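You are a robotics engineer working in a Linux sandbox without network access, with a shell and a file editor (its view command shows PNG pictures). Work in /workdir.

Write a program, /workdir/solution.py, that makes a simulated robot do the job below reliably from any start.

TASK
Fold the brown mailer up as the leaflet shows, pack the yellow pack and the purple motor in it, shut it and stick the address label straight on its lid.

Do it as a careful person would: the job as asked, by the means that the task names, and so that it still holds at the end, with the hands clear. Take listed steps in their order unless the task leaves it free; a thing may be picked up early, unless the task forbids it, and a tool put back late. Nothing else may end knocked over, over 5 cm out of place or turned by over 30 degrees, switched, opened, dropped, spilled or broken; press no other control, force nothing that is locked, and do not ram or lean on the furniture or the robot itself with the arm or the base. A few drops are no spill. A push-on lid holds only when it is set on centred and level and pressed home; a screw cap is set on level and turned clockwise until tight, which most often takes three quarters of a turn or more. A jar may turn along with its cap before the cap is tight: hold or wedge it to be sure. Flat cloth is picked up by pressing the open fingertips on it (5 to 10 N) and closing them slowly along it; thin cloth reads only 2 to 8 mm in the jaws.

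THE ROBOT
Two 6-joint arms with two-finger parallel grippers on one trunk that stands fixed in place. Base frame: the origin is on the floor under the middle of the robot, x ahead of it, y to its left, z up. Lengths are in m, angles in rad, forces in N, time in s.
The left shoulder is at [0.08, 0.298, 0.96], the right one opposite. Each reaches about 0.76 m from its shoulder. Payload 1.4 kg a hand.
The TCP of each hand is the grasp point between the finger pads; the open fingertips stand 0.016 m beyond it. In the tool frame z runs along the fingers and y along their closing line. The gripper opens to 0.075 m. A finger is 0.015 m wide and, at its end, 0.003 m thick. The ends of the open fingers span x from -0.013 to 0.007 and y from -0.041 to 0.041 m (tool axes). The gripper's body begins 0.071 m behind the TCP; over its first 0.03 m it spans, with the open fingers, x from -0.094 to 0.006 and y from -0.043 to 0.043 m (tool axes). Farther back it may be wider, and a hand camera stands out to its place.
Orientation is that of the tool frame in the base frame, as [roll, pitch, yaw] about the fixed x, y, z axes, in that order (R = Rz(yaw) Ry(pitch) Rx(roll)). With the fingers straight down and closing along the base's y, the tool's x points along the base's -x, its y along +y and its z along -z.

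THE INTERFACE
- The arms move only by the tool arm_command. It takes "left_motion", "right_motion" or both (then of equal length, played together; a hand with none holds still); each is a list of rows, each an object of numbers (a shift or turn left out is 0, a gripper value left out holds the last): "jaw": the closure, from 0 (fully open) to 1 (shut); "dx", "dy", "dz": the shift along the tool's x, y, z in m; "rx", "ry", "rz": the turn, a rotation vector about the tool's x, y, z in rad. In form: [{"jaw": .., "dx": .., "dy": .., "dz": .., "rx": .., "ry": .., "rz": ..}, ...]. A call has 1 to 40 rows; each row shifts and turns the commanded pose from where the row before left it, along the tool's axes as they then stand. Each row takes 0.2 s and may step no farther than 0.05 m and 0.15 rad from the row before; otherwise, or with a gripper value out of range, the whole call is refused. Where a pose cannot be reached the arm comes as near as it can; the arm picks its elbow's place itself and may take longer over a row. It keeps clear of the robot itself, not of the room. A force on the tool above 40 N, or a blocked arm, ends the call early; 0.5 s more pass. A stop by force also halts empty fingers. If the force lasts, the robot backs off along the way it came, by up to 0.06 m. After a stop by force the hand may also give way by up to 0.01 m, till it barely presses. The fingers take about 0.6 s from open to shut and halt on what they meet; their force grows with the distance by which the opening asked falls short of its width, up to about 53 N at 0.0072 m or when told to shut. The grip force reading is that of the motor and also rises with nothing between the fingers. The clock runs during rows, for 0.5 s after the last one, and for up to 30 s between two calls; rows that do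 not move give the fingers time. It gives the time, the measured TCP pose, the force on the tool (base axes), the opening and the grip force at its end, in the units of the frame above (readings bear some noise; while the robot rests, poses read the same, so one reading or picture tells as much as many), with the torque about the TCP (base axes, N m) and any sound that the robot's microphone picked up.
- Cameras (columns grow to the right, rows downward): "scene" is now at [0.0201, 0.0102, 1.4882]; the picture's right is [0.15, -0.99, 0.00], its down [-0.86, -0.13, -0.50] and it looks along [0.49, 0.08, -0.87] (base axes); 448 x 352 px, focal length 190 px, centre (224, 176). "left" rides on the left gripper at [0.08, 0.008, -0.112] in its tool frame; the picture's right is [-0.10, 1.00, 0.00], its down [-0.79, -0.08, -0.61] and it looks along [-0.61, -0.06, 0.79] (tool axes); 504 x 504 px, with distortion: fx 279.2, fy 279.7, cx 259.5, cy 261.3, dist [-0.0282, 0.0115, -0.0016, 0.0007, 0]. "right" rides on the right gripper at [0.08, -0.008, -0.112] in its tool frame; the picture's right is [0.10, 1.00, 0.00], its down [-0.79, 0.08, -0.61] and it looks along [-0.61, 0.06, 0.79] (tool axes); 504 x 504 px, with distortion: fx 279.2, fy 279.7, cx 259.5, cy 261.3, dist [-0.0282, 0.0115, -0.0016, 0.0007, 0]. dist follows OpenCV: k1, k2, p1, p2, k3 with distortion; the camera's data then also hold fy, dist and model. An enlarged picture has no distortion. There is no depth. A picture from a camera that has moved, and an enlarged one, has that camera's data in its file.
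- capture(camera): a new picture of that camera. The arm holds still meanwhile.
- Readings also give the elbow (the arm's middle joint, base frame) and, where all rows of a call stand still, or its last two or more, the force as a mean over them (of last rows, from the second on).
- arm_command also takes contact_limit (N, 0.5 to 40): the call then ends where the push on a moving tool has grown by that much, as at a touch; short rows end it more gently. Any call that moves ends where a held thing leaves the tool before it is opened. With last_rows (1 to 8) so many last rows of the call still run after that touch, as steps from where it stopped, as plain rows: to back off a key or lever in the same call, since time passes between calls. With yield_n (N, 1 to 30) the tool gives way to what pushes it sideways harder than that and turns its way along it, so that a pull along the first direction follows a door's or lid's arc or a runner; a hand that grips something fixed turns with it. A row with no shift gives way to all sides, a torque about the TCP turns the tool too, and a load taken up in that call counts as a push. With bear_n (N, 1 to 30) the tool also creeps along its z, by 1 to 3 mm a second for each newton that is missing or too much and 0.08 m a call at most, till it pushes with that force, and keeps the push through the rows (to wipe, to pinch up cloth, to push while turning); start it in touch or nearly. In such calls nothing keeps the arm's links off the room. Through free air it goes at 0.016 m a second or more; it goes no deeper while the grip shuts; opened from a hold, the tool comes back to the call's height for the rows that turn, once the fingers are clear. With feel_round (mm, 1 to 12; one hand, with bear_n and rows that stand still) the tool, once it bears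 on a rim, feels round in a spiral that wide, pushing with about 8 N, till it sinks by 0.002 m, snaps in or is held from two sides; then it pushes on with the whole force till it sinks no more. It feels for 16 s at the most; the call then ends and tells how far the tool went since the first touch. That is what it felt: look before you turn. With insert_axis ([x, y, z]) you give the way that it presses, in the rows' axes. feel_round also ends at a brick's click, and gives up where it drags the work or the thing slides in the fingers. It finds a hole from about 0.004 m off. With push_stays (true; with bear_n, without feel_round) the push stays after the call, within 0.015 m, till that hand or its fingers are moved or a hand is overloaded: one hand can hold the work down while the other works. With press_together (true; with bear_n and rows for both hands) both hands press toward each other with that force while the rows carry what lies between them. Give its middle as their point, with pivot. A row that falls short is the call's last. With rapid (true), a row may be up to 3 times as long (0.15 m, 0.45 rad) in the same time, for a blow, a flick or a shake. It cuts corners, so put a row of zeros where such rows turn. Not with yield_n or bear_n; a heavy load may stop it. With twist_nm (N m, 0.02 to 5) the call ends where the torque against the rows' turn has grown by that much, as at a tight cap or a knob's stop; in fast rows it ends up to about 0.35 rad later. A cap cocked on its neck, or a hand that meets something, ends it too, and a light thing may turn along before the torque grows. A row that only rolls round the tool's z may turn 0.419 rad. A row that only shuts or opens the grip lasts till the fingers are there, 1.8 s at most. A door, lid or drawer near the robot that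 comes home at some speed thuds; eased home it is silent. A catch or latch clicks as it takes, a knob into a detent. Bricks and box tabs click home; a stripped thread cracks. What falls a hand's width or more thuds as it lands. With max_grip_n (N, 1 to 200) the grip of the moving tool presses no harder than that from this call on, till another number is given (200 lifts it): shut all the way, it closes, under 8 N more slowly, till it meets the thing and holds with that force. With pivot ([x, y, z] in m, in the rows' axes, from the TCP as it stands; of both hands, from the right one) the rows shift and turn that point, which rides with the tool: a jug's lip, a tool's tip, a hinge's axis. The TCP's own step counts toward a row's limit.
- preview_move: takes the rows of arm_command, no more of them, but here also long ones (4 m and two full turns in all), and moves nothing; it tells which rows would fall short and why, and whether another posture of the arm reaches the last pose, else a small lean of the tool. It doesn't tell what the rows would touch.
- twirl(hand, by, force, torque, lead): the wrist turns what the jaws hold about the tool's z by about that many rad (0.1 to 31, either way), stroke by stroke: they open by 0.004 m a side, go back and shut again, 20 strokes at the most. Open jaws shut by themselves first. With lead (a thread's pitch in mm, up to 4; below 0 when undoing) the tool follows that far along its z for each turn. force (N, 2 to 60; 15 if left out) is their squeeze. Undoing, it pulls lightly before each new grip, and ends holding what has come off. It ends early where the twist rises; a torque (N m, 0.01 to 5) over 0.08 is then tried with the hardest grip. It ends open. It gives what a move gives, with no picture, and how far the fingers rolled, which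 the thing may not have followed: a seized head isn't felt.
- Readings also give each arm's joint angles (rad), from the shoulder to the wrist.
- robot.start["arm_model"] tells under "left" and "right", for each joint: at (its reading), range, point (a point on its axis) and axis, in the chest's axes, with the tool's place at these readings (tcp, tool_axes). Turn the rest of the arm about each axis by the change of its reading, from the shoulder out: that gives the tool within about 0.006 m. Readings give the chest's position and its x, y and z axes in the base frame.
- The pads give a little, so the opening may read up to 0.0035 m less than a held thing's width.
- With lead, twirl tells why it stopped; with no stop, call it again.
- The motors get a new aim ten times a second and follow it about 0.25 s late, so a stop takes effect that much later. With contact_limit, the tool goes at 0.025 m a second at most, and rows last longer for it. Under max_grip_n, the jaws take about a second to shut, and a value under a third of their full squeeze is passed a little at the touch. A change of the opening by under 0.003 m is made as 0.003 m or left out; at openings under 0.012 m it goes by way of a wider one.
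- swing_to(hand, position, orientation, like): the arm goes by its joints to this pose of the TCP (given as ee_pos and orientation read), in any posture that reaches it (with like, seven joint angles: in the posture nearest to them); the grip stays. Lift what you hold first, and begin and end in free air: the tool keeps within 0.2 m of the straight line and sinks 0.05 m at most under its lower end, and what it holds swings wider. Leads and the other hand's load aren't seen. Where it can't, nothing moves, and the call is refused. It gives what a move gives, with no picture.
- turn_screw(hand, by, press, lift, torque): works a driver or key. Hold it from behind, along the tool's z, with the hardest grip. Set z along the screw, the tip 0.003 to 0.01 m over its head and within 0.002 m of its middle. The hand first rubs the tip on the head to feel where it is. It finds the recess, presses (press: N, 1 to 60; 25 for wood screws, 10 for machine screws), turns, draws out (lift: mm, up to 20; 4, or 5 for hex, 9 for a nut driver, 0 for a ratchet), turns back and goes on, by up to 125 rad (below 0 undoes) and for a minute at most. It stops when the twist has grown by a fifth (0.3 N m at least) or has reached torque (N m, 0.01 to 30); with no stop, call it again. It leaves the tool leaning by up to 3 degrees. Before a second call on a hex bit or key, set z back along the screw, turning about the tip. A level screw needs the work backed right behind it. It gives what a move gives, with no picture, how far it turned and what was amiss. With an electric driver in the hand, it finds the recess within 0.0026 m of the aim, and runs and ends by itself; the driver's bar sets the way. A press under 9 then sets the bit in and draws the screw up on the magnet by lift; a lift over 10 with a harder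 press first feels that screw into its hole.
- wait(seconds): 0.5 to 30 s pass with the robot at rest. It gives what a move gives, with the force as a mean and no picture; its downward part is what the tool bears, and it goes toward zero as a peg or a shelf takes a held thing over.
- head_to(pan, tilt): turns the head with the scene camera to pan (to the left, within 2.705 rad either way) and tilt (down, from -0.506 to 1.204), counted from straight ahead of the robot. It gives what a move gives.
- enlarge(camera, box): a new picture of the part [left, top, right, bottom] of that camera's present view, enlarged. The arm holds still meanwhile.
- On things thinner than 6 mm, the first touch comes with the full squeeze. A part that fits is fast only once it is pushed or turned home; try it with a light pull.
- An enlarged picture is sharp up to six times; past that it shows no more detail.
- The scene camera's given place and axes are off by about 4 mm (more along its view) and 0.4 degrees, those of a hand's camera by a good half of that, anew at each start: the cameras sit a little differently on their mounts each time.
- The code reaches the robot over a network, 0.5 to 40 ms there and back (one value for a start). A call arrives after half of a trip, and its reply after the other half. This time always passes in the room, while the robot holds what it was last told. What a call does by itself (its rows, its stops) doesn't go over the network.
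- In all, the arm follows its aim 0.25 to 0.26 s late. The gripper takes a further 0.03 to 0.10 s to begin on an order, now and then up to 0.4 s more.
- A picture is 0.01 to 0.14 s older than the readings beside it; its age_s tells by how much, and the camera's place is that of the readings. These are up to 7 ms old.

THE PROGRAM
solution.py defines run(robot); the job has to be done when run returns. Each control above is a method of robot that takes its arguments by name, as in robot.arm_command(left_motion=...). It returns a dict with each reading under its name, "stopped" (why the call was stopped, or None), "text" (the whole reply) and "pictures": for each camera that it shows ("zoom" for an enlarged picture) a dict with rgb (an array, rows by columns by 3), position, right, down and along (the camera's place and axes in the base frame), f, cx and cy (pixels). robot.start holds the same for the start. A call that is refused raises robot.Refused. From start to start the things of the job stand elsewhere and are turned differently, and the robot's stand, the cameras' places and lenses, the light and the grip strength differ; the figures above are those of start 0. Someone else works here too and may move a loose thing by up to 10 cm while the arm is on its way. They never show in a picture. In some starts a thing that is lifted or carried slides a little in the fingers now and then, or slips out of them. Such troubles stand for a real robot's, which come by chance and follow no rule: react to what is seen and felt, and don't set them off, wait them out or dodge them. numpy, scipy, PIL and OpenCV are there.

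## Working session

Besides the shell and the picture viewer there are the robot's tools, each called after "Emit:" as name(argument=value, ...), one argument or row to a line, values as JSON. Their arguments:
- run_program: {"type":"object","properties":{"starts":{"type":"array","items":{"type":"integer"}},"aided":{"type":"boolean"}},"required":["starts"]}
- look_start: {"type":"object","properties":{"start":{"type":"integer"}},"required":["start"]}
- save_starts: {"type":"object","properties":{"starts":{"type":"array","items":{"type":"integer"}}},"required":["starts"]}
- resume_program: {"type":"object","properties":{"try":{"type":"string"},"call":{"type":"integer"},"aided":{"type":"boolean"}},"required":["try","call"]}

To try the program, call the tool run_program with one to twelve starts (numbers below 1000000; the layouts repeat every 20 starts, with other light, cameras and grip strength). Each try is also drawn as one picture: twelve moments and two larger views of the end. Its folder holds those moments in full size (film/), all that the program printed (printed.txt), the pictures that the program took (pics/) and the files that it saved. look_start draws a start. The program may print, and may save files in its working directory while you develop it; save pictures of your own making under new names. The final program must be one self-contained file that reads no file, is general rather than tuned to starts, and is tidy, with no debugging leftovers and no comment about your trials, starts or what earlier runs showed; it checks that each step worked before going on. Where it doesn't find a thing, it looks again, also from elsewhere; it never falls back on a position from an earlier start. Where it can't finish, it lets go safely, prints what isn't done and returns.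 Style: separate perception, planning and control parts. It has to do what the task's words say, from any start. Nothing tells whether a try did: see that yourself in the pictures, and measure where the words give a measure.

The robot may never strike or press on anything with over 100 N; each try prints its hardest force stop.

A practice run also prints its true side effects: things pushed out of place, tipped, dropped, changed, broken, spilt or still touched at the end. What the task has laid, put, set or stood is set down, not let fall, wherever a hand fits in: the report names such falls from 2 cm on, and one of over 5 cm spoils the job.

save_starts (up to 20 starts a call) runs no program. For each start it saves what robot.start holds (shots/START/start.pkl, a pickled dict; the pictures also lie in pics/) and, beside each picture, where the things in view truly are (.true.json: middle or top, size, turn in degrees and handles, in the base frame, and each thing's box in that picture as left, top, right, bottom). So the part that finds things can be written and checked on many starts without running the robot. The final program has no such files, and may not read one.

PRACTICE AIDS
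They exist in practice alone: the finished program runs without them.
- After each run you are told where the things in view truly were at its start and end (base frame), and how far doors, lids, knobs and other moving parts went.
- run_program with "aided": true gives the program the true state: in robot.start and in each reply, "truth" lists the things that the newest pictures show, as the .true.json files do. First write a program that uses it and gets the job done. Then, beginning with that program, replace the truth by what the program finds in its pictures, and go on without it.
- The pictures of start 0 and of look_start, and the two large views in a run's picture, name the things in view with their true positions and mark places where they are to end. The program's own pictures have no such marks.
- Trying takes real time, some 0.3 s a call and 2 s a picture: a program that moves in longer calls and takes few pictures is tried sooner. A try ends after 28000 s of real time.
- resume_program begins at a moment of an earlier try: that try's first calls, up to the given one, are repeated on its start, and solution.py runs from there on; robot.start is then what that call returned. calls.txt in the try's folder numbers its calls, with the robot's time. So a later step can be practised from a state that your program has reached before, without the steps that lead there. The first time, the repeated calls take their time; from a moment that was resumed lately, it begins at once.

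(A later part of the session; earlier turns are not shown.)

```bash
cd /workdir && cat src/a_geom.py src/b_arm.py src/c_box.py
```

```text
import re

import cv2
import numpy as np
from scipy.ndimage import map_coordinates
from scipy.optimize import least_squares
from scipy.sparse.csgraph import dijkstra
from scipy.spatial.distance import cdist
from scipy.spatial.transform import Rotation

HANDS = ("left", "right")
X, Y, Z = np.eye(3)
rad = np.radians


# ======================================================================================
# Geometry
# ======================================================================================
def other_than(hand):
    return HANDS[hand == "left"]


def unit(v):
    v = np.asarray(v, float)
    return v / np.linalg.norm(v)


def cross(a, b):
    return np.array([a[1] * b[2] - a[2] * b[1], a[2] * b[0] - a[0] * b[2], a[0] * b[1] - a[1] * b[0]])


def rot(turn):
    """Rotation matrix of a rotation vector, or of a stack of them."""
    turn = np.asarray(turn, float)
    return cv2.Rodrigues(turn)[0] if turn.ndim == 1 else Rotation.from_rotvec(turn).as_matrix()


def rotvec(R):
    w = 0.5 * np.array([R[2, 1] - R[1, 2], R[0, 2] - R[2, 0], R[1, 0] - R[0, 1]])
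    s, c = np.sqrt(w @ w), 0.5 * (R[0, 0] + R[1, 1] + R[2, 2] - 1)
    if c < -0.9:
        return Rotation.from_matrix(R).as_rotvec()
    return w if s < 1e-9 else w * np.arctan2(s, c) / s


def dot(a, b):
    return (a * b).sum(-1)


def vec(x, y, z):
    return np.stack(np.broadcast_arrays(x, y, z), -1).astype(float)


def turned(R, v):
    return (R @ np.asarray(v, float)[..., None])[..., 0]


def pose(p=(0, 0, 0), R=np.eye(3)):
    """A 4 x 4 pose, or a stack of them."""
    T = np.zeros(np.broadcast_shapes(np.shape(p)[:-1], np.shape(R)[:-2]) + (4, 4))
    T[..., :3, :3], T[..., :3, 3], T[..., 3, 3] = R, p, 1
    return T


def twist(x):
    """Pose of a shift followed by a rotation vector."""
    return pose(x[:3], rot(x[3:6]))


def inv(T):
    R = np.swapaxes(T[..., :3, :3], -1, -2)
    return pose(-turned(R, T[..., :3, 3]), R)


def apply(T, P):
    """Points carried by a pose; a stack of poses gives a stack of point sets."""
    P = np.asarray(P, float)
    if P.ndim == 1:
        return T[..., :3, :3] @ P + T[..., :3, 3]
    return P @ np.swapaxes(T[..., :3, :3], -1, -2) + T[..., None, :3, 3]


def turn_about(point, turn):
    R = rot(turn)
    return pose(point - turned(R, point), R)


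def shifted(T, d):
    return pose(T[..., :3, 3] + d, T[..., :3, :3])


def blend(A, B, s, point=(0, 0, 0)):
    """The pose a share s of the way from A to B, with the given tool point going straight."""
    R = A[:3, :3] @ rot(s * rotvec(A[:3, :3].T @ B[:3, :3]))
    return pose((1 - s) * apply(A, point) + s * apply(B, point) - R @ point, R)


def axes(z, x=None, y=None):
    """Tool axes with the fingers along z and the tool's x (or y) as near as can be to the given way."""
    z = unit(z)
    x = cross(y, z) if x is None else np.asarray(x, float)
    x = unit(x - z * (x @ z))
    return np.column_stack([x, cross(z, x), z])


def wrap(a):
    return (a + np.pi) % (2 * np.pi) - np.pi


def yaw_of(T):
    return np.arctan2(T[1, 0], T[0, 0])


def sin(degrees):
    return np.sin(rad(degrees))


def cos(degrees):
    return np.cos(rad(degrees))


def aim(heading, tilt, roll):
    """Tool axes, fingers down: the tool's x toward `roll`, then the tips swung toward `heading` (degrees)."""
    upright = np.stack([vec(cos(roll), sin(roll), 0), vec(sin(roll), -cos(roll), 0), vec(0, 0, -1 + 0 * roll)], -1)
    return rot(vec(sin(heading) * rad(tilt), -cos(heading) * rad(tilt), 0)) @ upright


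DOWN = aim(0, 0, 180)


# ======================================================================================
# Arm model
# ======================================================================================
JOINTS = [0, 1, 3, 4, 5, 6]
SHOULDER_OUT, UPPER_ARM, FOREARM, FOREARM_BEND, WRIST = 0.02, 0.264, 0.2522, 0.2402, 0.074
TCP_FROM_WRIST = np.array([0.044, 0, 0.1663])
LINK_MASS = np.array([0, 1.4, 1.0, 0.45, 0.4, 0.75])
JOINT_FLEX = rad([0, 0.05, 0.06, 0.4, 0.6, 0.3])      # rad per N m, beyond the encoders
JOINT_STIFFNESS = np.array([80.0, 80.0, 80.0, 10.0, 10.0, 10.0])


class Arm:
    """Kinematics of one arm: as its motors read it, and as it truly stands after calibration.

    All methods take one pose or set of joint angles, or a stack of them."""

    def __init__(self, start, hand):
        model = start["arm_model"][hand]
        self.hand, self.side = hand, 1.0 if hand == "left" else -1.0
        self.range = np.array(model["range"])[JOINTS]
        self.base = np.r_[model["point"][0][:2], model["point"][1][2]] + start["chest position"]
        self.set_errors(np.zeros(18))

    def set_errors(self, x):
        """x: six joint offsets, the twist of the arm's foot and that of its camera on the mount."""
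        self.errors = np.array(x)
        foot = pose(self.base - 0.041 * Z)
        self.offset, self.foot, self.mount = self.errors[:6], foot @ twist(x[6:12]) @ inv(foot), twist(x[12:18])

    def chain(self, q):
        """Tool pose, joint points and joint axes at these joint angles."""
        q, s = np.moveaxis(np.asarray(q, float), -1, 0)[..., None], self.side
        out = np.cos(q[0]) * X - s * np.sin(q[0]) * Y
        across = np.cross(Z, out)
        along = lambda pitch: np.sin(pitch) * out + np.cos(pitch) * Z
        shoulder = self.base + SHOULDER_OUT * out
        elbow = shoulder + UPPER_ARM * along(q[1])
        knuckle = elbow + FOREARM * along(q[1] + q[2] - FOREARM_BEND)
        ahead, below = along(q[1] + q[2] + q[3]), along(q[1] + q[2] + q[3] + np.pi / 2)
        wrist = knuckle + WRIST * ahead
        z = np.sin(q[4]) * ahead - s * np.cos(q[4]) * across
        x = np.cos(q[5]) * below - s * np.sin(q[5]) * np.cross(z, below)
        R = np.stack([x, np.cross(z, x), z], -1)
        points = np.stack([self.base + 0 * out, shoulder, elbow, knuckle, wrist, wrist], -2)
        spins = np.stack([0 * out - s * Z, across, across, across, -s * below, -s * z], -2)
        return pose(wrist + R @ TCP_FROM_WRIST, R), points, spins

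    def solve(self, T):
        """Joint angles of the bare chain for a pose; out of reach, the elbow's lies under its range."""
        s, x, z = self.side, T[..., :3, 0], T[..., :3, 2]
        wrist = T[..., :3, 3] - T[..., :3, :3] @ TCP_FROM_WRIST - self.base
        yaw = np.arctan2(wrist[..., 1], wrist[..., 0])
        out = np.cos(yaw)[..., None] * X + np.sin(yaw)[..., None] * Y
        pitch = np.arctan2(-z[..., 2], dot(z, out)) + np.pi / 2
        pitch = np.where(pitch < 0, pitch + 2 * np.pi, pitch)
        below = np.cos(pitch)[..., None] * out - np.sin(pitch)[..., None] * Z
        r, h = dot(wrist, out) - SHOULDER_OUT - WRIST * np.sin(pitch), wrist[..., 2] - WRIST * np.cos(pitch)
        c = (r * r + h * h - UPPER_ARM ** 2 - FOREARM ** 2) / (2 * UPPER_ARM * FOREARM)
        bend = np.arccos(np.clip(c, -1, 1))
        q1 = np.arctan2(r, h) - np.arctan2(FOREARM * np.sin(bend), UPPER_ARM + FOREARM * np.cos(bend))
        q2 = bend + FOREARM_BEND - np.maximum(c - 1, 0) * 10
        return np.stack([-s * yaw, q1, q2, pitch - q1 - q2, np.arccos(np.clip(-s * dot(z, np.cross(Z, out)), -1, 1)),
                         np.arctan2(-s * dot(x, np.cross(z, below)), dot(x, below))], -1)

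    def sag(self, q):
        """How far the links' weight bends each joint beyond its reading."""
        T, P, A = self.chain(q)
        com = np.concatenate([P[..., :1, :], (P[..., 1:5, :] + P[..., 2:, :]) / 2,
                              (T @ [-0.044, 0, -0.09, 1])[..., None, :3]], -2)
        beyond = np.triu(np.ones((6, 6))) * LINK_MASS
        lever = beyond @ com - beyond.sum(1)[:, None] * P
        return JOINT_FLEX * 9.81 * (A[..., 1] * lever[..., 0] - A[..., 0] * lever[..., 1])

    def true_pose(self, q):
        return self.foot @ self.chain(q + self.offset + self.sag(q))[0]

    def joints_for(self, T):
        """Motor readings at which the tool truly stands at T."""
        q = self.solve(inv(self.foot) @ T) - self.offset
        return q - self.sag(q - self.sag(q))

    def slack(self, q):
        """How far, in rad, these joint angles lie inside the range in which the arm works well."""
        low = np.maximum(self.range[:, 0], [-2, -0.15, 0.55, -2, 0.3, -3])
        high = np.minimum(self.range[:, 1], [2, 2, 2.8, 2, np.pi - 0.3, 3])
        return np.minimum(q - low, high - q).min(-1)

    def torques(self, q, force, point):
        """Joint torques with which the tool pushes with this force at a tool point."""
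        T, P, A = self.chain(q + self.offset)
        reach = (turned(T[..., :3, :3], point) + T[..., :3, 3])[..., None, :] - P
        return turned(np.cross(A, reach), force)

    def lead(self, q, force, point):
        """How far the motors' aim must lead for such a push."""
        return self.torques(q, force, point) * (1 / JOINT_STIFFNESS + JOINT_FLEX)


# ======================================================================================
# The mailer: its panels, in the frame of its base (x to the right, y to the lid, z up)
# ======================================================================================
CARD = 0.003
BACK_CREASE = np.array([0, 0.0515, 0])
HINGES = {"base": None, "front": ("base", (0, -0.0515, 0), -X), "back": ("base", (0, 0.0515, 0), X),
          "lid": ("back", (0, 0.1165, 0), X), "tuck": ("lid", (0, 0.216, 0), X)}


def both_halves(half):
    return np.array(half + [(-u, v) for u, v in half[::-1]])


OUTLINES = {"base": both_halves([(0.083, -0.0515), (0.083, 0.0515)]),
            "front": both_halves([(0.080, -0.1165), (0.080, -0.0515)]),
            "back": both_halves([(0.080, 0.0515), (0.080, 0.1165)]),
            "lid": both_halves([(0.0724, 0.1165), (0.0724, 0.216)]),
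            "tuck": both_halves([(0.068, 0.216), (0.067, 0.255), (0.062, 0.269), (0.050, 0.275)])}
EAR = np.array([(0.080, 0.0545), (0.1272, 0.0545), (0.1272, 0.099), (0.103, 0.1135), (0.080, 0.1135)])
for side, tag in ((-1, "L"), (1, "R")):
    for name, parent, crease, outline in (
            ("front_ear", "front", 0.080, EAR * (1, -1)), ("back_ear", "back", 0.080, EAR),
            ("outer", "base", 0.083, [(0.083, -0.053), (0.148, -0.053), (0.148, 0.053), (0.083, 0.053)]),
            ("top", "outer" + tag, 0.148, [(0.148, -0.049), (0.155, -0.049), (0.155, 0.049), (0.148, 0.049)]),
            ("inner", "top" + tag, 0.155, [(0.155, -0.049), (0.2182, -0.0455), (0.2182, 0.0455), (0.155, 0.049)]),
            ("wing", "lid", 0.0724, [(0.0724, 0.118), (0.095, 0.124), (0.115, 0.140), (0.128, 0.162), (0.128, 0.19),
                                     (0.0724, 0.209)])):
        HINGES[name + tag] = (parent, (side * crease, 0, 0), -side * Y)
        OUTLINES[name + tag] = np.array(outline) * (side, 1)


def panel_pose(name, angles):
    """Carries points of the flat blank to where they lie on this panel at these fold angles (degrees)."""
    if name == "base":
        return np.eye(4)
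    parent, point, axis = HINGES[name]
    return panel_pose(parent, angles) @ turn_about(np.array(point), axis * rad(angles.get(name, 0.0)))


def beyond(outline, P):
    """How far points lie outside a convex outline; inside it, less than zero."""
    edge = np.roll(outline, -1, 0) - outline
    normal = np.c_[edge[:, 1], -edge[:, 0]] / np.linalg.norm(edge, axis=1)[:, None]
    normal *= np.sign(dot(normal, outline - outline.mean(0)))[:, None]
    return (P[..., :2] @ normal.T - dot(normal, outline)).max(-1)


def spread_over(outline, gap=0.009):
    """Points along the rim of a panel and over its face."""
    rim = [np.linspace(a, b, int(np.linalg.norm(b - a) / gap) + 1, endpoint=False)
           for a, b in zip(outline, np.roll(outline, -1, 0))]
    grid = np.stack(np.meshgrid(*[np.arange(a, b, 1.6 * gap) for a, b in zip(outline.min(0), outline.max(0))]), -1)
    P = np.vstack(rim + [grid[beyond(outline, grid) < -0.006]])
    return np.c_[P, np.zeros(len(P))]


PANEL_POINTS = {name: spread_over(outline) for name, outline in OUTLINES.items()}
```

```bash
cd /workdir && cat src/d_clear.py src/e_plan.py
```

```text
# ======================================================================================
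# Planning: room for the arms
# ======================================================================================
TIP = np.array([0, 0, 0.016])
FULL_OPENING, FINGER_END, FINGER_LENGTH, FINGER_SPREAD, FINGER_WEDGE = 0.075, 0.003, 0.087, 0.8, 0.30
# Balls that cover the wrist and the forearm: how far along the link from the knuckle, how far off it, radius.
WRIST_BALLS = np.array([(0.076, -0.004, 0.032), (0.069, 0.077, 0.03), (0.04, 0.045, 0.028)])
FOREARM_BALLS = np.array([(-0.005, 0, 0.046), (0.04, 0.012, 0.037), (0.088, 0.028, 0.052), (0.14, 0.03, 0.046),
                          (0.19, 0.02, 0.048), (0.243, 0.019, 0.072)])
BALL_RADIUS = np.r_[WRIST_BALLS[:, 2], FOREARM_BALLS[:, 2]]
TRUNK_FRONT, TRUNK_TOP = 0.17, 0.865
SIZES = {"pack": np.array([0.056, 0.04, 0.026]), "motor": np.array([0.072, 0.066, 0.036]),
         "feeder": np.array([0.142, 0.12, 0.076])}
PLENTY, WANTED_ROOM = 0.03, 0.02


def hand_room(P, opening, tips_may_touch=True):
    """Room between points (in the tool frame) and the hand."""
    P = P.astype(np.float32)
    x, y, s = P[..., 0], np.abs(P[..., 1]), 0.016 - P[..., 2]
    across = y - np.float32(opening / 2)
    finger = np.maximum(np.maximum(np.maximum(-s, s - FINGER_LENGTH), x - 0.007),
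                        np.maximum((-0.01 - FINGER_SPREAD * s - x) * 0.73,
                                   np.maximum((across - FINGER_END - FINGER_WEDGE * s) * 0.96, -across)))
    if tips_may_touch:
        finger += np.clip(0.014 - 0.3 * s, 0, 0.014) * (1 + np.maximum(finger, 0) / 0.004)
    body = np.maximum(np.maximum(np.abs(x + 0.044) - 0.05, y - 0.044), np.abs(s - 0.102) - 0.015)
    housing = np.maximum(np.hypot(x + 0.044, y) - 0.032, np.abs(s - 0.16) - 0.05)
    camera = np.sqrt((x - 0.082) ** 2 + y * y + (s - 0.132) ** 2) - 0.026
    stalk = np.maximum(np.hypot(y, s - 0.136) - 0.012, np.abs(x - 0.03) - 0.05)
    return np.minimum(np.minimum(finger, body), np.minimum(np.minimum(housing, camera), stalk))


def finger_corners(opening, s):
    """The outer corners of both fingers, s behind their ends."""
    return [(0.007 - k * (0.017 + FINGER_SPREAD * s), sign * (opening / 2 + FINGER_END + FINGER_WEDGE * s), 0.016 - s)
            for k in (0, 1) for sign in (-1, 1)]


def hand_points(opening):
    """Points on the surface of a hand, in the tool frame."""
    P = [p for s in (0, 0.02, 0.04, 0.06, 0.08) for p in finger_corners(opening, s)]
    P += [(x, y, z) for x in (-0.094, -0.044, 0.006) for y in (-0.044, 0, 0.044) for z in (-0.071, -0.101)]
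    P += [(0.032 * cos(a) - 0.044, 0.032 * sin(a), z) for a in range(0, 360, 60) for z in (-0.13, -0.17)]
    P += [(0.082 + 0.017 * a, 0.02 * b, -0.116 + 0.017 * c) for a in (-1, 1) for b in (-1, 1) for c in (-1, 1)]
    return np.array(P + [(0.02, 0, -0.12), (0.05, 0, -0.12)])


class Limb:
    """An arm and its hand at a stack of joint angles: where it truly is, or where the robot takes it to be.

    The load is a block in the tool frame."""

    def __init__(self, arm, q, opening, truly=True, load=None):
        self.q, self.opening, self.load = q, opening, load
        foot = arm.foot if truly else np.eye(4)
        T, P, A = arm.chain(q + arm.offset * truly)
        self.T = foot @ T
        elbow, knuckle, wrist, across = P[:, 2], P[:, 3], P[:, 4], A[:, 1]
        ahead, back = (wrist - knuckle) / WRIST, (elbow - knuckle) / FOREARM
        self.balls = apply(foot, knuckle[:, None] + np.hstack([
            WRIST_BALLS[:, :2] @ np.stack([ahead, np.cross(ahead, across)], 1),
            FOREARM_BALLS[:, :2] @ np.stack([back, np.cross(across, back)], 1)]))
        self.points = apply(self.T, hand_points(opening))

    def room_to_points(self, P, tips_may_touch=True):
        if not len(P):
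            return np.full(len(self.q), PLENTY)
        balls = self.balls
        apart = dot(balls, balls)[..., None] - 2 * balls @ P.T + dot(P, P)
        room = np.minimum(hand_room(apply(inv(self.T), P), self.opening, tips_may_touch).min(-1),
                          (np.sqrt(np.abs(apart.min(-1))) - BALL_RADIUS).min(-1))
        return np.minimum(room, block_room(self.T @ self.load[0], self.load[1], P)) if self.load else room

    def room_to_floor(self, z):
        tips = np.clip(0.02 - 0.4 * (TIP[2] - hand_points(self.opening)[:, 2]), 0, 1)
        low = np.minimum((self.points[..., 2] + tips).min(-1), (self.balls[..., 2] - BALL_RADIUS).min(-1))
        return (np.minimum(low, apply(self.T, block_points(*self.load, 1))[..., 2].min(-1)) if self.load else low) - z

    def room_to_trunk(self):
        away = lambda P: np.hypot(np.maximum(P[..., 0] - TRUNK_FRONT, 0), np.maximum(P[..., 2] - TRUNK_TOP, 0))
        return np.minimum(away(self.points).min(-1), (away(self.balls) - BALL_RADIUS)[:, :5].min(-1))

    def room_to_limb(self, other):
        apart = self.balls[:, :, None] - other.balls[:, None]
        room = [(np.sqrt(dot(apart, apart)) - BALL_RADIUS - BALL_RADIUS[:, None]).min((1, 2))]
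        for a, b in ((self, other), (other, self)):
            into = inv(a.T)
            room += [hand_room(apply(into, b.points), a.opening, False).min(-1) + 0.004,
                     (hand_room(apply(into, b.balls), a.opening, False) - BALL_RADIUS).min(-1)]
        return np.min(room, 0) - 0.002

    def pierces(self, panel, outline):
        """Whether a finger goes through the panel that lies at this pose."""
        into = inv(panel) @ self.T
        a, b = (apply(into, finger_corners(self.opening, s)) for s in (0.012, FINGER_LENGTH))
        share = a[..., 2] / (a[..., 2] - b[..., 2] + 1e-12)
        return ((share > 0) & (share < 1) & (beyond(outline, a + share[..., None] * (b - a)) < -0.002)).any(-1)


def block_points(T, size, gap=0.016):
    """Points on the sides and the top of a block whose middle is at pose T."""
    grid = np.stack(np.meshgrid(*[np.linspace(-0.5, 0.5, int(s / gap) + 2) for s in size]), -1).reshape(-1, 3)
    return apply(T, grid[(np.abs(grid[:, :2]).max(1) > 0.499) | (grid[:, 2] > 0.499)] * size)


def block_room(T, size, P):
    return (np.abs(apply(inv(T), P)) - size / 2).max(-1).min(-1)


class Scene:
    """What is known of the workplace: the mailer's pose and fold angles, and the blocks around it."""

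    def __init__(self, box, angles, blocks, floor):
        self.box, self.blocks, self.floor = box, dict(blocks), floor
        self.angles = {**dict.fromkeys(HINGES, 0.0), **angles}

    def but(self, box=None, **angles):
        return Scene(self.box if box is None else box, {**self.angles, **angles}, self.blocks, self.floor)

    def laid_flat(self):
        """The scene once the base, if it stands tipped about its back crease, is pressed down."""
        level = pose(np.r_[apply(self.box, BACK_CREASE)[:2], self.floor], rot(Z * yaw_of(self.box)))
        return self.but(level @ pose(-BACK_CREASE))

    def panel(self, name):
        return self.box @ panel_pose(name, self.angles)

    def gap(self):
        """Room between the mailer and the blocks."""
        P = np.vstack([apply(self.panel(name), P) for name, P in PANEL_POINTS.items()])
        return min(block_room(*block, P) for block in self.blocks.values())

    def placed(self, name, T):
        """The scene with a block at another pose, or without it."""
        blocks = {**self.blocks, name: (T, SIZES[name])}
        return Scene(self.box, self.angles, {k: block for k, block in blocks.items() if block[0] is not None}, self.floor)

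    def room(self, limb, touched=(), tips_may_touch=True):
        """Room of a limb to all but the other arm; the fingers may lie against the touched things."""
        room = np.minimum(limb.room_to_floor(self.floor), limb.room_to_trunk())
        near, apart = [np.zeros((0, 3))], [np.zeros((0, 3))]
        for name, P in PANEL_POINTS.items():
            panel = self.panel(name)
            P = apply(panel, P)
            P = P[P[:, 2] > self.floor + 0.004]
            (near if name in touched else apart).append(P)
            if len(P) and name not in touched:
                room = np.where(limb.pierces(panel, OUTLINES[name]), np.minimum(room, -0.005), room)
        apart += [block_points(*block) for name, block in self.blocks.items() if name not in touched]
        room = np.minimum(room, limb.room_to_points(np.vstack(apart), tips_may_touch))
        return np.minimum(room, limb.room_to_points(np.vstack(near)) + 0.012)


# ======================================================================================
# Planning: hand poses for a piece of work, and routes between them
# ======================================================================================
class Way:
    """A place for a point of the tool, the tool's axes, the jaws' opening and the push, in the base frame."""

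    def __init__(self, T, opening=0.0, point=TIP, force=(0, 0, 0)):
        self.T, self.opening, self.point, self.force = T, opening, np.asarray(point, float), np.asarray(force, float)
        self.room = PLENTY

    def pushing(self, force):
        return Way(self.T, self.opening, self.point, force)

    def opened(self, opening):
        return Way(self.T, opening, self.point, self.force)

    def moved(self, shift):
        return Way(shifted(self.T, shift), self.opening, self.point)

    def backed(self, distance):
        return self.moved(-distance * self.T[..., :3, 2])


def way(frame, place, R, opening=0.0, point=TIP, force=(0, 0, 0)):
    """A Way that is given in another frame."""
    return Way(frame @ pose(np.asarray(place) - turned(R, point), R), opening, point, turned(frame[..., :3, :3], force))


class Stage:
    """One moment of a piece of work: the scene then, the hands' ways and what their fingers touch.

    The hands come here in rows of `step`, or with a load by a free route; with a pause (s) they rest here, and
    `check` tells whether all is well."""

    def __init__(self, scene, ways, touched, step=0.02, pause=None, check=None, grip=None, weighed=True, load=None):
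        self.scene, self.ways, self.touched, self.load = scene, ways, touched, load
        self.step, self.pause, self.check, self.grip, self.weighed = step, pause, check, grip, weighed


class Script:
    """The stages of a piece of work for a working and a holding hand; what is not given anew stays as it is."""

    def __init__(self, hand, scene, touched=(), held=()):
        self.hand, self.scene, self.ways, self.stages = hand, scene, {}, []
        self.touched = {hand: touched, other_than(hand): held}

    def add(self, work=None, hold=None, scene=None, **manner):
        given = {self.hand: work, other_than(self.hand): hold}
        self.ways = {**self.ways, **{hand: w for hand, w in given.items() if w}}
        self.scene = scene or self.scene
        self.stages.append(Stage(self.scene, self.ways, self.touched, **manner))

    def via(self, *given, **manner):
        """A stage that lies so near to others that its room need not be looked at."""
        self.add(*given, weighed=False, **manner)

    def or_else(self, **angles):
        """The last stage has to leave room at these angles, too."""
        self.stages.append(Stage(self.scene.but(**angles), self.ways, self.touched, step=None))


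def leeway(arms, stages, cost, limit=np.inf):
    """For each candidate: the least room (m) that the arms have in these stages, and its cost with that of the
    tight places added. Candidates whose cost passes the limit are given up."""
    count, joints, stages = len(cost), {}, [stage for stage in stages if stage.weighed]
    least, cost = np.full(count, PLENTY), cost.copy()

    def weigh(which, room):
        least[which] = np.minimum(least[which], room)
        cost[which] += np.maximum(WANTED_ROOM - room, 0) ** 3 / WANTED_ROOM ** 2

    for stage in stages:
        for hand, w in stage.ways.items():
            if w not in joints:
                arm = arms[hand]
                q = np.broadcast_to(arm.solve(inv(arm.foot) @ w.T) - arm.offset, (count, 6))
                joints[w] = [q, q + arm.lead(q, w.force, w.point) if w.force.any() else q]
                weigh(slice(None), np.minimum(w.room, 0.004 + 0.08 * np.min([arm.slack(q) for q in joints[w]], 0)))
    cost[np.argsort(cost)[300:]] += 1
    limit = min(limit, 1.0)
    for stage in stages:
        alive = np.flatnonzero(cost <= limit)
        if not len(alive):
            break
        limbs = {hand: [Limb(arms[hand], q[alive], w.opening, truly) for q, truly in zip(joints[w], (True, False))]
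                 for hand, w in stage.ways.items()}
        for hand, (true, aimed) in limbs.items():
            weigh(alive, np.minimum(stage.scene.room(true, stage.touched[hand]), aimed.room_to_trunk()))
        if len(limbs) == 2:
            weigh(alive, np.min([a.room_to_limb(b) for a, b in zip(limbs["left"], limbs["right"])], 0))
    return least, np.where(cost <= limit, cost, cost + 1)


def choose(arms, script_of, ranges, dislike=None, seed=0, rounds=16, count=160, kept=16):
    """Breeds values in these ranges at which the script leaves the arms room: gives them, that room and the cost."""
    rng = np.random.default_rng(seed)
    low, high = np.array(list(ranges.values()), float).T
    values = rng.uniform(low, high, (1200, len(low)))
    best = np.zeros((0, len(low) + 2))
    for turn in range(rounds):
        given = dict(zip(ranges, values.T))
        least, cost = leeway(arms, script_of(**given).stages, np.zeros(len(values)) + (dislike(**given) if dislike else 0),
                             best[-1, -1] if turn else np.inf)
        best = np.vstack([best, np.c_[values, least, cost]])
        best = best[np.argsort(best[:, -1])[:kept]]
        a, b, c = best[rng.integers(kept, size=(3, count)), :-2]
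        step = rng.normal(size=a.shape) * (high - low) * 10 ** rng.uniform(-1.7, -0.5, (count, 1))
        values = a + (b - c) * rng.uniform(-0.4, 0.6, (count, 1)).clip(0) + step * (rng.uniform(size=a.shape) < 0.35)
        values = np.clip(values, low, high)
    return dict(zip(ranges, best[0])), best[0, -2], best[0, -1]


JOINT_REACH = np.array([0.45, 0.45, 0.4, 0.3, 0.22, 0.15])     # m of hand travel per rad, roughly


def joint_line(a, b, step=0.025):
    return np.linspace(a, b, int(np.linalg.norm((b - a) * JOINT_REACH) / step) + 2)


def route(arm, scene, start, goal, opening, other, load=None):
    """Joint angles that lead from start to goal clear of the scene and the other limb, or None."""
    def room(q):
        limb = Limb(arm, q, opening, load=load)
        least = np.minimum(scene.room(limb, tips_may_touch=False), limb.room_to_limb(other))
        return np.minimum(least, limb.points[..., 2].min(-1) - scene.floor)

    ends = room(np.array([start, goal]))

    def free(q, spare=0.0):
        wanted = 0.02
        for end, there in zip((start, goal), ends):
            wanted = np.minimum(wanted, there - 0.002 + 0.12 * np.linalg.norm((q - end) * JOINT_REACH, axis=1))
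        return room(q) >= wanted + spare

    def joined(a, b):
        return free(joint_line(a, b)).all()

    if joined(start, goal):
        return [goal]
    rng, nodes, known = np.random.default_rng(0), np.array([start, goal]), {}
    for spread in (0.04, 0.07, 0.11, 0.16):
        vias = start + rng.uniform(-0.2, 1.2, (400, 1)).clip(0, 1) * (goal - start)
        T = arm.chain(vias)[0]
        back, up = rng.uniform(-1, 2, (2, 400, 1)).clip(0) * spread
        vias = arm.solve(shifted(T, up * Z - back * T[:, :3, 2])) + rng.normal(size=(400, 6)) * rng.uniform(size=(400, 1)) * spread / JOINT_REACH
        vias = vias[arm.slack(vias) > 0.05]
        nodes = np.vstack([nodes, vias[free(vias, 0.006)] if len(vias) else vias])
        length = cdist(nodes * JOINT_REACH, nodes * JOINT_REACH)
        graph = np.where(length <= np.sort(length, 1)[:, [min(12, len(nodes) - 1)]], length, 0)
        for _ in range(40):
            for edge in [edge for edge, fine in known.items() if not fine]:
                graph[edge] = graph[edge[::-1]] = 0
            before, path = dijkstra(graph, False, 1, True)[1], [0]
            while path[-1] not in (1, -9999):
                path.append(before[path[-1]])
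            if path[-1] != 1:
                break
            edges = list(zip(path, path[1:]))
            known.update({edge: joined(*nodes[list(edge)]) for edge in edges if edge not in known})
            if all(known[edge] for edge in edges):
                kept = [0]
                while kept[-1] < len(path) - 1:
                    kept.append(next(k for k in range(len(path) - 1, 0, -1)
                                     if k == kept[-1] + 1 or joined(nodes[path[kept[-1]]], nodes[path[k]])))
                return [nodes[path[k]] for k in kept[1:]]
    return None
```

```bash
cd /workdir && cat src/f_ctrl.py src/g_moves.py dev.py solution.py dry.py
```

```text
# ======================================================================================
# Control: moving the hands
# ======================================================================================
class Trouble(Exception):
    """A step did not go as planned."""


class Hands:
    """Turns ways into the robot's rows, allowing for the arms' errors and softness."""

    def __init__(self, robot, arms):
        self.robot, self.arms, self.reading = robot, arms, robot.start
        self.commanded, self.way, self.bias, self.sounds = {}, {}, {}, []
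        for hand in HANDS:
            self.take_as_it_stands(hand, Way(self.pose(hand), self.opening(hand)))

    def call(self, control, **arguments):
        reply = getattr(self.robot, control)(**arguments)
        if "left_ee_pos" in reply:
            self.reading = reply
        return reply

    def joints(self, hand):
        return np.array(self.reading[hand + "_joint angles"])[JOINTS]

    def opening(self, hand):
        return float(self.reading[hand + "_opening"])

    def pose(self, hand):
        arm, q, w = self.arms[hand], self.joints(hand), self.way.get(hand)
        return arm.true_pose(q - JOINT_FLEX * arm.torques(q, w.force, w.point) if w else q)

    def limb(self, hand):
        return Limb(self.arms[hand], self.joints(hand)[None], self.opening(hand))

    def miss(self, hand):
        """From where the tool's working point should be to where it is."""
        w = self.way[hand]
        return apply(self.pose(hand), w.point) - apply(w.T, w.point)

    def take_as_it_stands(self, hand, way):
        turn = Rotation.from_euler("xyz", self.reading[hand + "_orientation"]).as_matrix()
        self.commanded[hand] = pose(self.reading[hand + "_ee_pos"], turn)
        self.way[hand], self.bias[hand] = way, np.zeros(3)

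    def _row(self, hand, q, opening):
        step = inv(self.commanded[hand]) @ self.arms[hand].chain(q)[0]
        step = np.r_[step[:3, 3], rotvec(step[:3, :3])]
        step *= min(1, 0.049 / (np.linalg.norm(step[:3]) + 1e-9), 0.148 / (np.linalg.norm(step[3:]) + 1e-9))
        self.commanded[hand] = self.commanded[hand] @ twist(step)
        return dict(zip(("dx", "dy", "dz", "rx", "ry", "rz"), step.tolist()),
                    jaw=float(np.clip(1 - opening / FULL_OPENING, 0, 1)))

    def _play(self, aims, carrying=False, **options):
        """Plays each hand's aims, which are joint angles and an opening. Card that slides between the fingers makes
        the robot stop as for a lost load; unless something is carried, the rest is played on."""
        count, done = max(map(len, aims.values())), 0
        for _ in range(count // 40 + 5):
            reply = self.call("arm_command", **options, **{
                hand + "_motion": [self._row(hand, *own[min(k, len(own) - 1)]) for k in range(done, min(done + 40, count))]
                for hand, own in aims.items()})
            self.sounds += re.findall(r"click|thud", reply["text"])
            stop = reply["stopped"] or "out of reach" in reply["text"] and "a pose is out of reach"
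            if stop:
                for hand in aims:
                    self.take_as_it_stands(hand, self.way[hand])
                if carrying or "left the tool" not in stop:
                    break
                done, count = done + max(int(re.search(r"row (\d+)", reply["text"])[1]) - 1, 0), count + 1
            else:
                done += 40
                if done >= count:
                    return
        self.way.update({hand: Way(self.pose(hand), self.way[hand].opening) for hand in aims})
        raise Trouble(stop)

    def follow(self, legs, **options):
        """Takes the hands through legs, each a way for every hand that moves and the length of a row."""
        aims, last = {hand: [] for ways, _ in legs for hand in ways}, dict(self.way)
        for ways, step in legs:
            count = max(self._rows_needed(last[hand], w, step) for hand, w in ways.items())
            for hand in aims:
                arm, a, b = self.arms[hand], last[hand], ways.get(hand, last[hand])
                for share in np.arange(1, count + 1) / count:
                    q = arm.joints_for(shifted(blend(a.T, b.T, share, b.point), self.bias[hand]))
                    q = q + (1 - share) * arm.lead(q, a.force, a.point) + share * arm.lead(q, b.force, b.point)
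                    if arm.slack(q) < -0.05:
                        raise Trouble(f"the {hand} hand cannot reach")
                    aims[hand].append((q, a.opening + share * (b.opening - a.opening)))
                last[hand] = b
        self.way = last
        self._play(aims, **options)

    def go(self, hand, *ways, step=0.02, **options):
        self.follow([({hand: w}, step) for w in ways], **options)

    def wait(self, seconds):
        self.call("wait", seconds=seconds)

    @staticmethod
    def _rows_needed(a, b, step):
        return int(np.ceil(max(0.5, np.linalg.norm(apply(a.T, b.point) - apply(b.T, b.point)) / step,
                               np.linalg.norm(a.T[:3, 3] - b.T[:3, 3]) / 0.035, np.linalg.norm(a.force - b.force) / 3,
                               np.linalg.norm(rotvec(a.T[:3, :3].T @ b.T[:3, :3])) / 0.12,
                               abs(a.opening - b.opening) / 0.02) - 1e-6))

    def settle(self, hand, within=0.001):
        """In free air: aims past the way by what the joints' friction leaves."""
        for _ in range(3):
            miss = self.miss(hand)
            if np.linalg.norm(miss) < within or np.linalg.norm(self.bias[hand]) > 0.008:
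                return
            self.bias[hand] = self.bias[hand] - np.clip(miss, -0.004, 0.004)
            self.go(hand, self.way[hand])

    def _joint_path(self, hand, goal, scene, other, load):
        """Joint angles, a row apart, that take a hand to a way through free air."""
        arm = self.arms[hand]
        q, there = arm.solve(self.commanded[hand]), arm.joints_for(goal.T)
        vias = route(arm, scene, q, there, goal.opening, other, load) if arm.slack(there) > -0.04 else None
        if vias is None:
            return None
        path = []
        for via in vias:
            T = arm.chain(np.linspace(q, via, 100))[0]
            steps = inv(T[:-1]) @ T[1:]
            rows = np.r_[0, np.cumsum(np.maximum(np.linalg.norm(steps[:, :3, 3], axis=1) / 0.047,
                                                 Rotation.from_matrix(steps[:, :3, :3]).magnitude() / 0.143))]
            shares = np.interp(np.linspace(0, rows[-1], int(rows[-1]) + 2), rows, np.linspace(0, 1, 100))[1:]
            path += [q + share * (via - q) for share in shares]
            q = via
        return np.array(path + [there])

    def travel(self, goals, scene, load=None):
        """Takes hands to their ways through free air: together where they keep apart, else one by one."""
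        for order in (list(goals), list(goals)[::-1]):
            limbs, paths = {hand: self.limb(hand) for hand in HANDS}, {}
            for hand in order:
                paths[hand] = self._joint_path(hand, goals[hand], scene, limbs[other_than(hand)], load)
                if paths[hand] is None:
                    break
                limbs[hand] = Limb(self.arms[hand], paths[hand][-1:], goals[hand].opening)
            else:
                break
        else:
            raise Trouble("no free route for the " + " and ".join(goals) + " hand")
        delay = 0
        while len(order) == 2 and delay < len(paths[order[0]]):
            time = np.arange(max(len(paths[order[0]]), len(paths[order[1]]) + delay))
            a, b = (Limb(self.arms[hand], paths[hand][np.clip(time - late, 0, len(paths[hand]) - 1)], FULL_OPENING)
                    for hand, late in zip(order, (0, delay)))
            room = a.room_to_limb(b)
            if room.min() >= min(0.03, room[0] - 0.002, room[-1] - 0.002):
                break
            delay += 3
        aims = {hand: [(self.arms[hand].solve(self.commanded[hand]), self.way[hand].opening)] * late
                + [(q, goals[hand].opening) for q in paths[hand]] for hand, late in zip(order, (0, delay))}
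        for hand in goals:
            self.way[hand], self.bias[hand] = goals[hand], np.zeros(3)
        self._play(aims, carrying=load is not None)


# ======================================================================================
# Planning: the ways of the fingertips, in the frame of the mailer
# ======================================================================================
TIP_HALF_WIDTH = 0.007
SET_SHARE = 0.56           # of the angle at which a crease is held for some seconds, it keeps this share
SHUT_FINGERS = np.array([p for s in np.arange(0, 0.081, 0.005) for p in finger_corners(0, s)]) - TIP
LID_AND_WINGS = both_halves([(0.126, 0.11), (0.126, 0.28)])
FRONT_AND_EARS = both_halves([(0.127, -0.1165), (0.127, -0.05)])

# Of each item: where it is gripped, its widths there, the quarter turns between grips, the squeeze, points that the
# fingers keep off, the turn after which it looks the same, and its place in the mailer (u, v, yaw) with the play in yaw.
ITEMS = {"pack": dict(grip=(0, 0, 0.004), widths=np.array([0.04, 0.056]), every=1, squeeze=9, spared=[(0, 0, -0.1)],
                        alike=180, seat=(0.02, 0.004, 90), turns=(0, 0)),
         "motor": dict(grip=(0.019, 0, -0.007), widths=np.array([0.026, 0.026]), every=2, squeeze=30, alike=0,
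                        spared=[(0.006, y, z) for y in (-0.014, 0.014) for z in (-0.01, 0.002)] + [(-0.026, 0, 0.018)],
                        seat=(-0.024, 0.004, 0), turns=(-22, 22))}


def tip_reach(R, direction, opening=0.0):
    """How far the fingertips stand out from their middle in a direction."""
    return TIP_HALF_WIDTH * np.abs(dot(R[..., 0], direction)) + (opening / 2 + FINGER_END) * np.abs(dot(R[..., 1], direction))


def pad(R, opening, direction):
    """The end of the pad that faces in this direction."""
    return vec(0, -np.sign(dot(R[..., 1], direction)) * opening / 2, TIP[2])


def straddling(box, u, v, heading, tilt, opening=0.06):
    """Both fingertips set on the flat card, apart, so that it can neither slide nor turn."""
    R = aim(heading, tilt, heading + 180)
    return way(box, vec(u, v, CARD / 2 + tip_reach(R, Z)), R, opening)


def scooping(box, hinge, outward, length, angle, R, opening, squeeze=0.0, lift=0.0, depth=0.0):
    """A pad against the free edge of a panel that has risen by this angle; it is carried by friction."""
    along, normal = cos(angle) * outward + sin(angle) * Z, cos(angle) * Z - sin(angle) * outward
    point = pad(R, opening, -outward) - vec(0, 0, depth)
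    height = tip_reach(R, Z) - CARD / 2
    return way(box, hinge + length * along + height[..., None] * Z, R, opening, point, lift * normal - squeeze * along)


def sweeping(frame, outline, u, v, R, push=0.0, parts=()):
    """Shut fingers with the axes R (base frame) against the outer face of a panel that lies at this frame.

    Of the parts of the panel, they should touch the first and stay off the others."""
    R = frame[:3, :3].T @ R
    P = vec(u, v, 0)[..., None, :] + SHUT_FINGERS @ np.swapaxes(R, -1, -2)
    reach = [(P[..., 2] - np.maximum(beyond(part, P), 0)).max(-1) for part in (outline, *parts)]
    w = way(frame, vec(u, v, -reach[0] - CARD / 2), R, force=vec(0, 0, push))
    w.room = 0.009 + 1.5 * (reach[1] - np.max(reach[2:], 0)) if parts else PLENTY
    return w


def rectangle(u0, u1, v0, v1):
    return np.array([(u0, v0), (u1, v0), (u1, v1), (u0, v1)])


def with_one_finger(shut, opening, direction):
    """The way of shut fingers, made by the one of the open fingers that lies toward this direction."""
    point = pad(shut.T[..., :3, :3], opening, -direction)
    return Way(shut.T @ pose(TIP - point), opening, point, shut.force)


def pinching(frame, place, heading, flip, opening=0.0):
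    """The jaws round a panel that lies at this frame, the fingers pointing along `heading` in its plane."""
    z = vec(cos(heading), sin(heading), 0)
    y = (np.sign(flip) + 0 * heading)[..., None] * Z
    return way(frame, place, np.stack([np.cross(y, z), y, z], -1), opening)


def leaning(across, lean):
    """Tool axes with the jaws closing along u: the tips swung toward +u by `across`, and toward +v by `lean`."""
    return rot(vec(0, -rad(across), 0)) @ aim(90, lean, -90)


def between(first, last, share):
    return [a + share * (b - a) for a, b in zip(first, last)]
import pickle,time,os,glob,json
for f in sorted(glob.glob('/workdir/src/[a-z]_*.py')): exec(compile(open(f).read(),f,'exec'))
np.set_printoptions(precision=4,suppress=True,linewidth=200)
deg=np.degrees
def cached_arms(n):
    st=pickle.load(open(f'/workdir/shots/{n}/start.pkl','rb')); A={h:Arm(st,h) for h in HANDS}
    if os.path.exists(f'/workdir/cal{n}.pkl'):
        cal=pickle.load(open(f'/workdir/cal{n}.pkl','rb'))
        for h in HANDS: A[h].set_errors(cal[h])
    return st,A
def from_truth(truth,S=None):
    S=Scene(np.eye(4),{},{},0.7505) if S is None else S.but()
    for t in truth or []:
        nm=t['name']
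        if nm=='brown mailer': S.box=pose([t['centre'][0],t['centre'][1],0.7505],rot(Z*rad(t['yaw']))); S.tilt=t['tilt']; S.z=t['centre'][2]; S.box=pose(t['centre'],S.box[:3,:3]@rot(-X*rad(t['tilt']))) if t['tilt']>3 else S.box
        elif nm in('yellow pack','purple motor'): S.blocks[nm.split()[1]]=(pose(t['centre'],rot(Z*rad(t['yaw']))),np.array(t['size']))
        elif nm=='address label' and 'feeder' not in S.blocks: S.blocks['feeder']=(pose([t['centre'][0]+0.031,t['centre'][1],0.787]),np.array([0.142,0.12,0.076]))
        elif 'now' in t and nm.startswith('brown mailer'):
            w=nm.split()[2:]; sd={'left':'L','right':'R'}.get(w[0],''); n=' '.join(w[1:] if sd else w)
            S.angles[{'front wall':'front','back wall':'back','tuck flap':'tuck','outer wall':'outer','wall top':'top','inner wall':'inner','lid wing':'wing'}.get(n,n).replace(' ','_')+sd]=t['now']
    T={t['name'][13:]:t for t in truth or [] if 'pivot' in t and t['name'].startswith('brown mailer')}; B=inv(S.box)
    def axis_angle(part):
        for sd,sg in (('left',1),('right',-1)):
            if sd+' '+part in T: a=sg*B[:3,:3]@T[sd+' '+part]['axis']; return a
    a=axis_angle('back ear')
    if 'back wall' not in T and a is not None: S.angles['back']=deg(np.arctan2(a[2],a[1]))
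    a=axis_angle('front ear')
    if 'front wall' not in T and a is not None: S.angles['front']=deg(np.arctan2(-a[2],a[1]))
    a=axis_angle('lid wing')
    if 'lid' not in T and a is not None: S.angles['lid']=(deg(np.arctan2(a[2],a[1]))-S.angles['back']+90)%360-90
    for sd,sg in (('left',-1),('right',1)):
        tag=sd[0].upper()
        if sd+' outer wall' not in T and sd+' wall top' in T: p=apply(B,T[sd+' wall top']['pivot']); S.angles['outer'+tag]=deg(np.arctan2(p[2],sg*p[0]-0.083))
    S.seen=set(T)
    return S
def start_scene(n):
    S=None
    for f in glob.glob(f'/workdir/shots/{n}/pics/*.true.json'):
        d=json.load(open(f)); S=from_truth(d if isinstance(d,list) else d.get('things',d),S)
    return S
def fmt(d): return ' '.join('%s=%.3g'%kv for kv in d.items())
class Bot(Hands):
    def __init__(s,robot,n):
        st,A=cached_arms(n); s.cam=st['pictures']['scene']; s.n=0; s.id=n; s.S=start_scene(n); s.keep={}
        Hands.__init__(s,robot,A)
        if robot.start['t']>0:
            f=[f for f in sorted(glob.glob('/workdir/runs/*/mark_%d_*.pkl'%n))+([os.environ['MARK']] if 'MARK' in os.environ else []) if abs(float(f.split('_')[-1][:-4])-robot.start['t'])<0.6][-1]; print(f,robot.start['t']); s.commanded,s.bias,s.keep,w,s.n,s.reading,S=pickle.load(open(f,'rb')); s.way={h:Way(*w[h]) for h in w}; s.S=Scene(*S)
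    def call(s,c,**a):
        r=Hands.call(s,c,**a); s.n+=1; s.last=r; s.S=from_truth(r.get('truth'),s.S)
        odd=[l for l in r['text'].split('\n') if l and not l.startswith(('t:','left_','right_','chest','head','truth','left joints allow','right joints allow'))]
        if odd and c in('arm_command','wait'): print('TEXT',c,str(odd)[:250])
        if re.search('click|thud|sound',r['text']): print('SOUND',c,[l for l in r['text'].split('\n') if re.search('click|thud|sound',l)])
        return r
    def mark(s,tag=''):
        print('MARK',tag,s.n,'t=%.0f'%s.reading['t']); pickle.dump((s.commanded,s.bias,s.keep,{h:(w.T,w.opening,w.point,w.force) for h,w in s.way.items()},s.n,{k:v for k,v in s.reading.items() if k!='pictures'},(s.S.box,s.S.angles,s.S.blocks,s.S.floor)),open('mark_%d_%.2f.pkl'%(s.id,s.reading['t']),'wb'))
    def sh(s,h):
        R=rot(Z*yaw_of(s.S.box)); return '%s err%s F%s'%(h[0],np.round(1000*s.miss(h)@R).astype(int).tolist(),np.round(s.reading[h+'_wrist_force']@R).astype(int).tolist())
    def st(s,tag='',only=None,hands=()):
        if 'DRY' in os.environ: return
        A=s.S.angles; B=s.S.box
        print(tag,' '.join(getattr(s,'fm','%s=%.0f')%(k.replace('front_ear','fe').replace('back_ear','be'),A[k]) for k in sorted(A) if (any(o==k or (o[-1]=='*' and o[:-1] in k) for o in only.split()) if only else abs(A[k])>1.5)),'| %.0f %.0f %.1f t%s'%(B[0,3]*1000,B[1,3]*1000,deg(yaw_of(B)),getattr(s.S,'tilt','')),*[s.sh(h) for h in hands])
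    def zoom(s,P=None,half=0.25):
        P=s.S.box[:3,3]+[0.03,0,0.03] if P is None else P
        p=s.cam; d=np.array(P)-p['position']; z=d@p['along']
        u,v=p['cx']+p['f']*d@p['right']/z,p['cy']+p['f']*d@p['down']/z; w=p['f']*half/z
        p=s.call('enlarge',camera='scene',box=[int(u-w),int(v-w*.785),int(u+w),int(v+w*.785)])['pictures']['zoom']
        pickle.dump((p,{h:s.joints(h) for h in HANDS},{h:s.opening(h) for h in HANDS},s.last.get('truth')),open('z_%03d.pkl'%s.n,'wb'))
        return p
    def cap(s,c):
        p=s.call('capture',camera=c)['pictures'][c]
        pickle.dump((p,{h:s.joints(h) for h in HANDS},{h:s.opening(h) for h in HANDS},s.last.get('truth')),open('c_%03d_%s.pkl'%(s.n,c),'wb'))
        return p
class DevJob(Job):
    def __init__(s,robot,n):
        b=Bot(robot,n); s.b=b; s.hands=b; s.arms=b.arms; s.scene=b.S; s.attempt=0
    def look(s,*a,**k):
        s.clear_view(); s.b.zoom()
        if 'DRY' not in os.environ: s.scene=s.b.S
        else: s.b.S=s.scene
        s.b.st('look t=%.0f'%s.b.reading['t']); return s.scene
    def note(s,tag,only=None): s.b.st('%s o%.0f/%.0f'%(tag,1e3*s.b.opening('left'),1e3*s.b.opening('right')),only or s.watch,HANDS)
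    watch=None
    def plan(s,*a,**k):
        t=time.time()
        try: r=Job.plan(s,*a,**k)
        except Trouble:
            print('NO PLAN',a[0],s.best[0],fmt(s.best[1]),s.room); s.why(a[1],*s.best); raise
        print('plan',a[0],s.best[0],fmt(s.best[1]),'room %.0f cost %.0f %.1fs'%(1000*s.room,1000*s.cost,time.time()-t)); s.why(a[1],*s.best)
        if s.slow:
            for st in r.stages:
                if st.weighed and st.step and st.pause is None: st.pause=0
        return r
    slow=False
    def attempt_step(s,f,*a,tries=3,**k):
        for n in range(tries):
            try: f(*a,**k); return s.look()
            except Trouble as e:
                print('TROUBLE',e); s.attempt+=1; s.back_off(); s.look()
        raise Trouble('gave up')
    def back_off(s):
        H=s.hands; W={h:Way(H.pose(h),H.opening(h)+0.025 if H.opening(h)>0.0015 else 0) for h in HANDS}
        H.follow([(W,0.02)]); H.follow([({h:w.backed(0.04) for h,w in W.items() if w.T[2,3]<0.9},0.02)] if any(w.T[2,3]<0.9 for w in W.values()) else [(W,0.02)])
    def why(s,stages_of,hand,values):
        if 'WHY' not in os.environ: return
        for k,st in enumerate(stages_of(hand,**{k:np.array([v]) for k,v in values.items()}).stages):
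            if not st.weighed: continue
            o=[];L={}
            for h,w in st.ways.items():
                a=s.arms[h]; q=np.broadcast_to(a.solve(inv(a.foot)@w.T)-a.offset,(1,6)); qc=q+a.lead(q,w.force,w.point); l=Limb(a,q,w.opening); L[h]=(l,Limb(a,qc,w.opening,False))
                pan={n:l.room_to_points(apply(st.scene.panel(n),P))[0]+0.012*(n in st.touched[h]) for n,P in PANEL_POINTS.items() if apply(st.scene.panel(n),P)[:,2].max()>0.755}
                pan.update({n:l.room_to_points(block_points(*b))[0] for n,b in st.scene.blocks.items() if n not in st.touched[h]}); n=min(pan,key=pan.get)
                o.append('%s sl%.2f/%.2f all%.0f fl%.0f tr%.0f %s%.0f'%(h[0],a.slack(q)[0],a.slack(qc)[0],1e3*st.scene.room(l,st.touched[h])[0],1e3*l.room_to_floor(0.7505)[0],1e3*min(x.room_to_trunk()[0] for x in L[h]),n,1e3*pan[n])+(' q%s'%qc[0].round(1) if min(a.slack(q)[0],a.slack(qc)[0])<0.2 else ''))
            print('   ',k,' | '.join(o),*(['arms %.0f/%.0f'%tuple(1e3*x.room_to_limb(y)[0] for x,y in zip(*L.values()))] if len(L)==2 else []))
if 'DRY' in os.environ: Bot.miss=lambda s,h: np.zeros(3); Job.gripped=lambda *a: None
_route=route
def route(*a,**k):
    t=time.time(); r=_route(*a,**k)
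    if time.time()-t>1 or r is None: print('route',a[0].hand,r and len(r),'%.1fs'%(time.time()-t))
    return r
exec(open('/workdir/dev.py').read())
def run(robot):
    j=DevJob(robot,3)
    for t in "LR":
        if j.latched(t): continue
        j.watch='back front outer%s top%s inner%s'%(t,t,t)
        j.roll_side(t); j.attempt_step(j.seat_side,t,tries=1)
        j.attempt_step(j.carry,pose([0.42,0.095 if t=='L' else 0.0,0.7505],rot(Z*rad(-88))),tries=1); j.b.mark()
    j.watch='back'
    for n in ('pack','motor'):
        if np.linalg.norm((inv(j.scene.box)@j.scene.blocks[n][0])[:2,3])>0.07:
            j.attempt_step(j.pack,n,tries=1); print(np.round(inv(j.scene.box)@j.scene.blocks[n][0],3)[:3].tolist()); j.b.mark()
    j.slow=True; j.watch='lid tuck wing*'
    for t in 'LR':
        if j.scene.angles['wing'+t]<85: j.attempt_step(j.fold_wing,t,tries=1); j.b.mark()
    if j.scene.angles['tuck']<40: j.attempt_step(j.fold_tuck,tries=1); j.b.mark()
    j.attempt_step(j.shut_lid,tries=1); j.b.mark()
"""kinematic dry run of solution.py: python3 dry.py START [run_dir call_mark_file]"""
import sys,os
exec(open('/workdir/dev.py').read())
class Mock:
    class Refused(Exception): pass
    def __init__(s,n,mark=None):
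        s.start=pickle.load(open(f'/workdir/shots/{n}/start.pkl','rb')); s.A={h:Arm(s.start,h) for h in HANDS}
        if mark: m=pickle.load(open(mark,'rb')); s.start=dict(m[5],pictures=s.start['pictures']); s.T=dict(m[0])
        else: s.T={h:pose(s.start[h+'_ee_pos'],Rotation.from_euler('xyz',s.start[h+'_orientation']).as_matrix()) for h in HANDS}
        s.r={k:v for k,v in s.start.items() if k not in('truth','pictures')}; s.r.update(text='',stopped=None)
    def arm_command(s,left_motion=None,right_motion=None,**o):
        ms={h:m for h,m in (('left',left_motion),('right',right_motion)) if m}; s.r=dict(s.r)
        n=len(next(iter(ms.values()))); assert 1<=n<=40 and all(len(m)==n for m in ms.values())
        for k in range(n):
            for h,m in ms.items():
                x=np.array([m[k].get(c,0) for c in ('dx','dy','dz','rx','ry','rz')],float); s.T[h]=s.T[h]@twist(x)
                if 'jaw' in m[k]: s.r[h+'_opening']=0.075*(1-m[k]['jaw'])
            L={h:Limb(s.A[h],s.A[h].solve(s.T[h])[None],s.r[h+'_opening']) for h in HANDS}
            g=min(L['left'].room_to_limb(L['right'])[0],*[l.room_to_trunk()[0] for l in L.values()])
            if g<0: print('GUARD? %.0f mm at t=%.1f'%(g*1000,s.r['t']))
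        for h in ms:
            s.r[h+'_ee_pos']=s.T[h][:3,3].tolist(); s.r[h+'_orientation']=Rotation.from_matrix(s.T[h][:3,:3]).as_euler('xyz').tolist(); s.r[h+'_joint angles']=np.insert(s.A[h].solve(s.T[h]),2,0).tolist()
        s.r['t']+=0.2*n+0.5; return s.r
    def preview_move(s,**k): return dict(text="")
    def wait(s,seconds): return s.r
    def enlarge(s,**k): return dict(s.r,pictures={'zoom':s.start['pictures']['scene']})
    def capture(s,camera): return dict(s.r,pictures={camera:s.start['pictures'][camera]})
import runpy
m=Mock(int(sys.argv[1]),os.path.abspath(sys.argv[2]) if len(sys.argv)>2 else None); os.environ.update({'MARK':os.path.abspath(sys.argv[2])} if len(sys.argv)>2 else {}); os.makedirs('/tmp/dry',exist_ok=True); os.chdir('/tmp/dry'); os.environ['DRY']='1'
runpy.run_path('/workdir/solution.py')['run'](m); print('dry ok t=%.0f'%m.r['t'])
```

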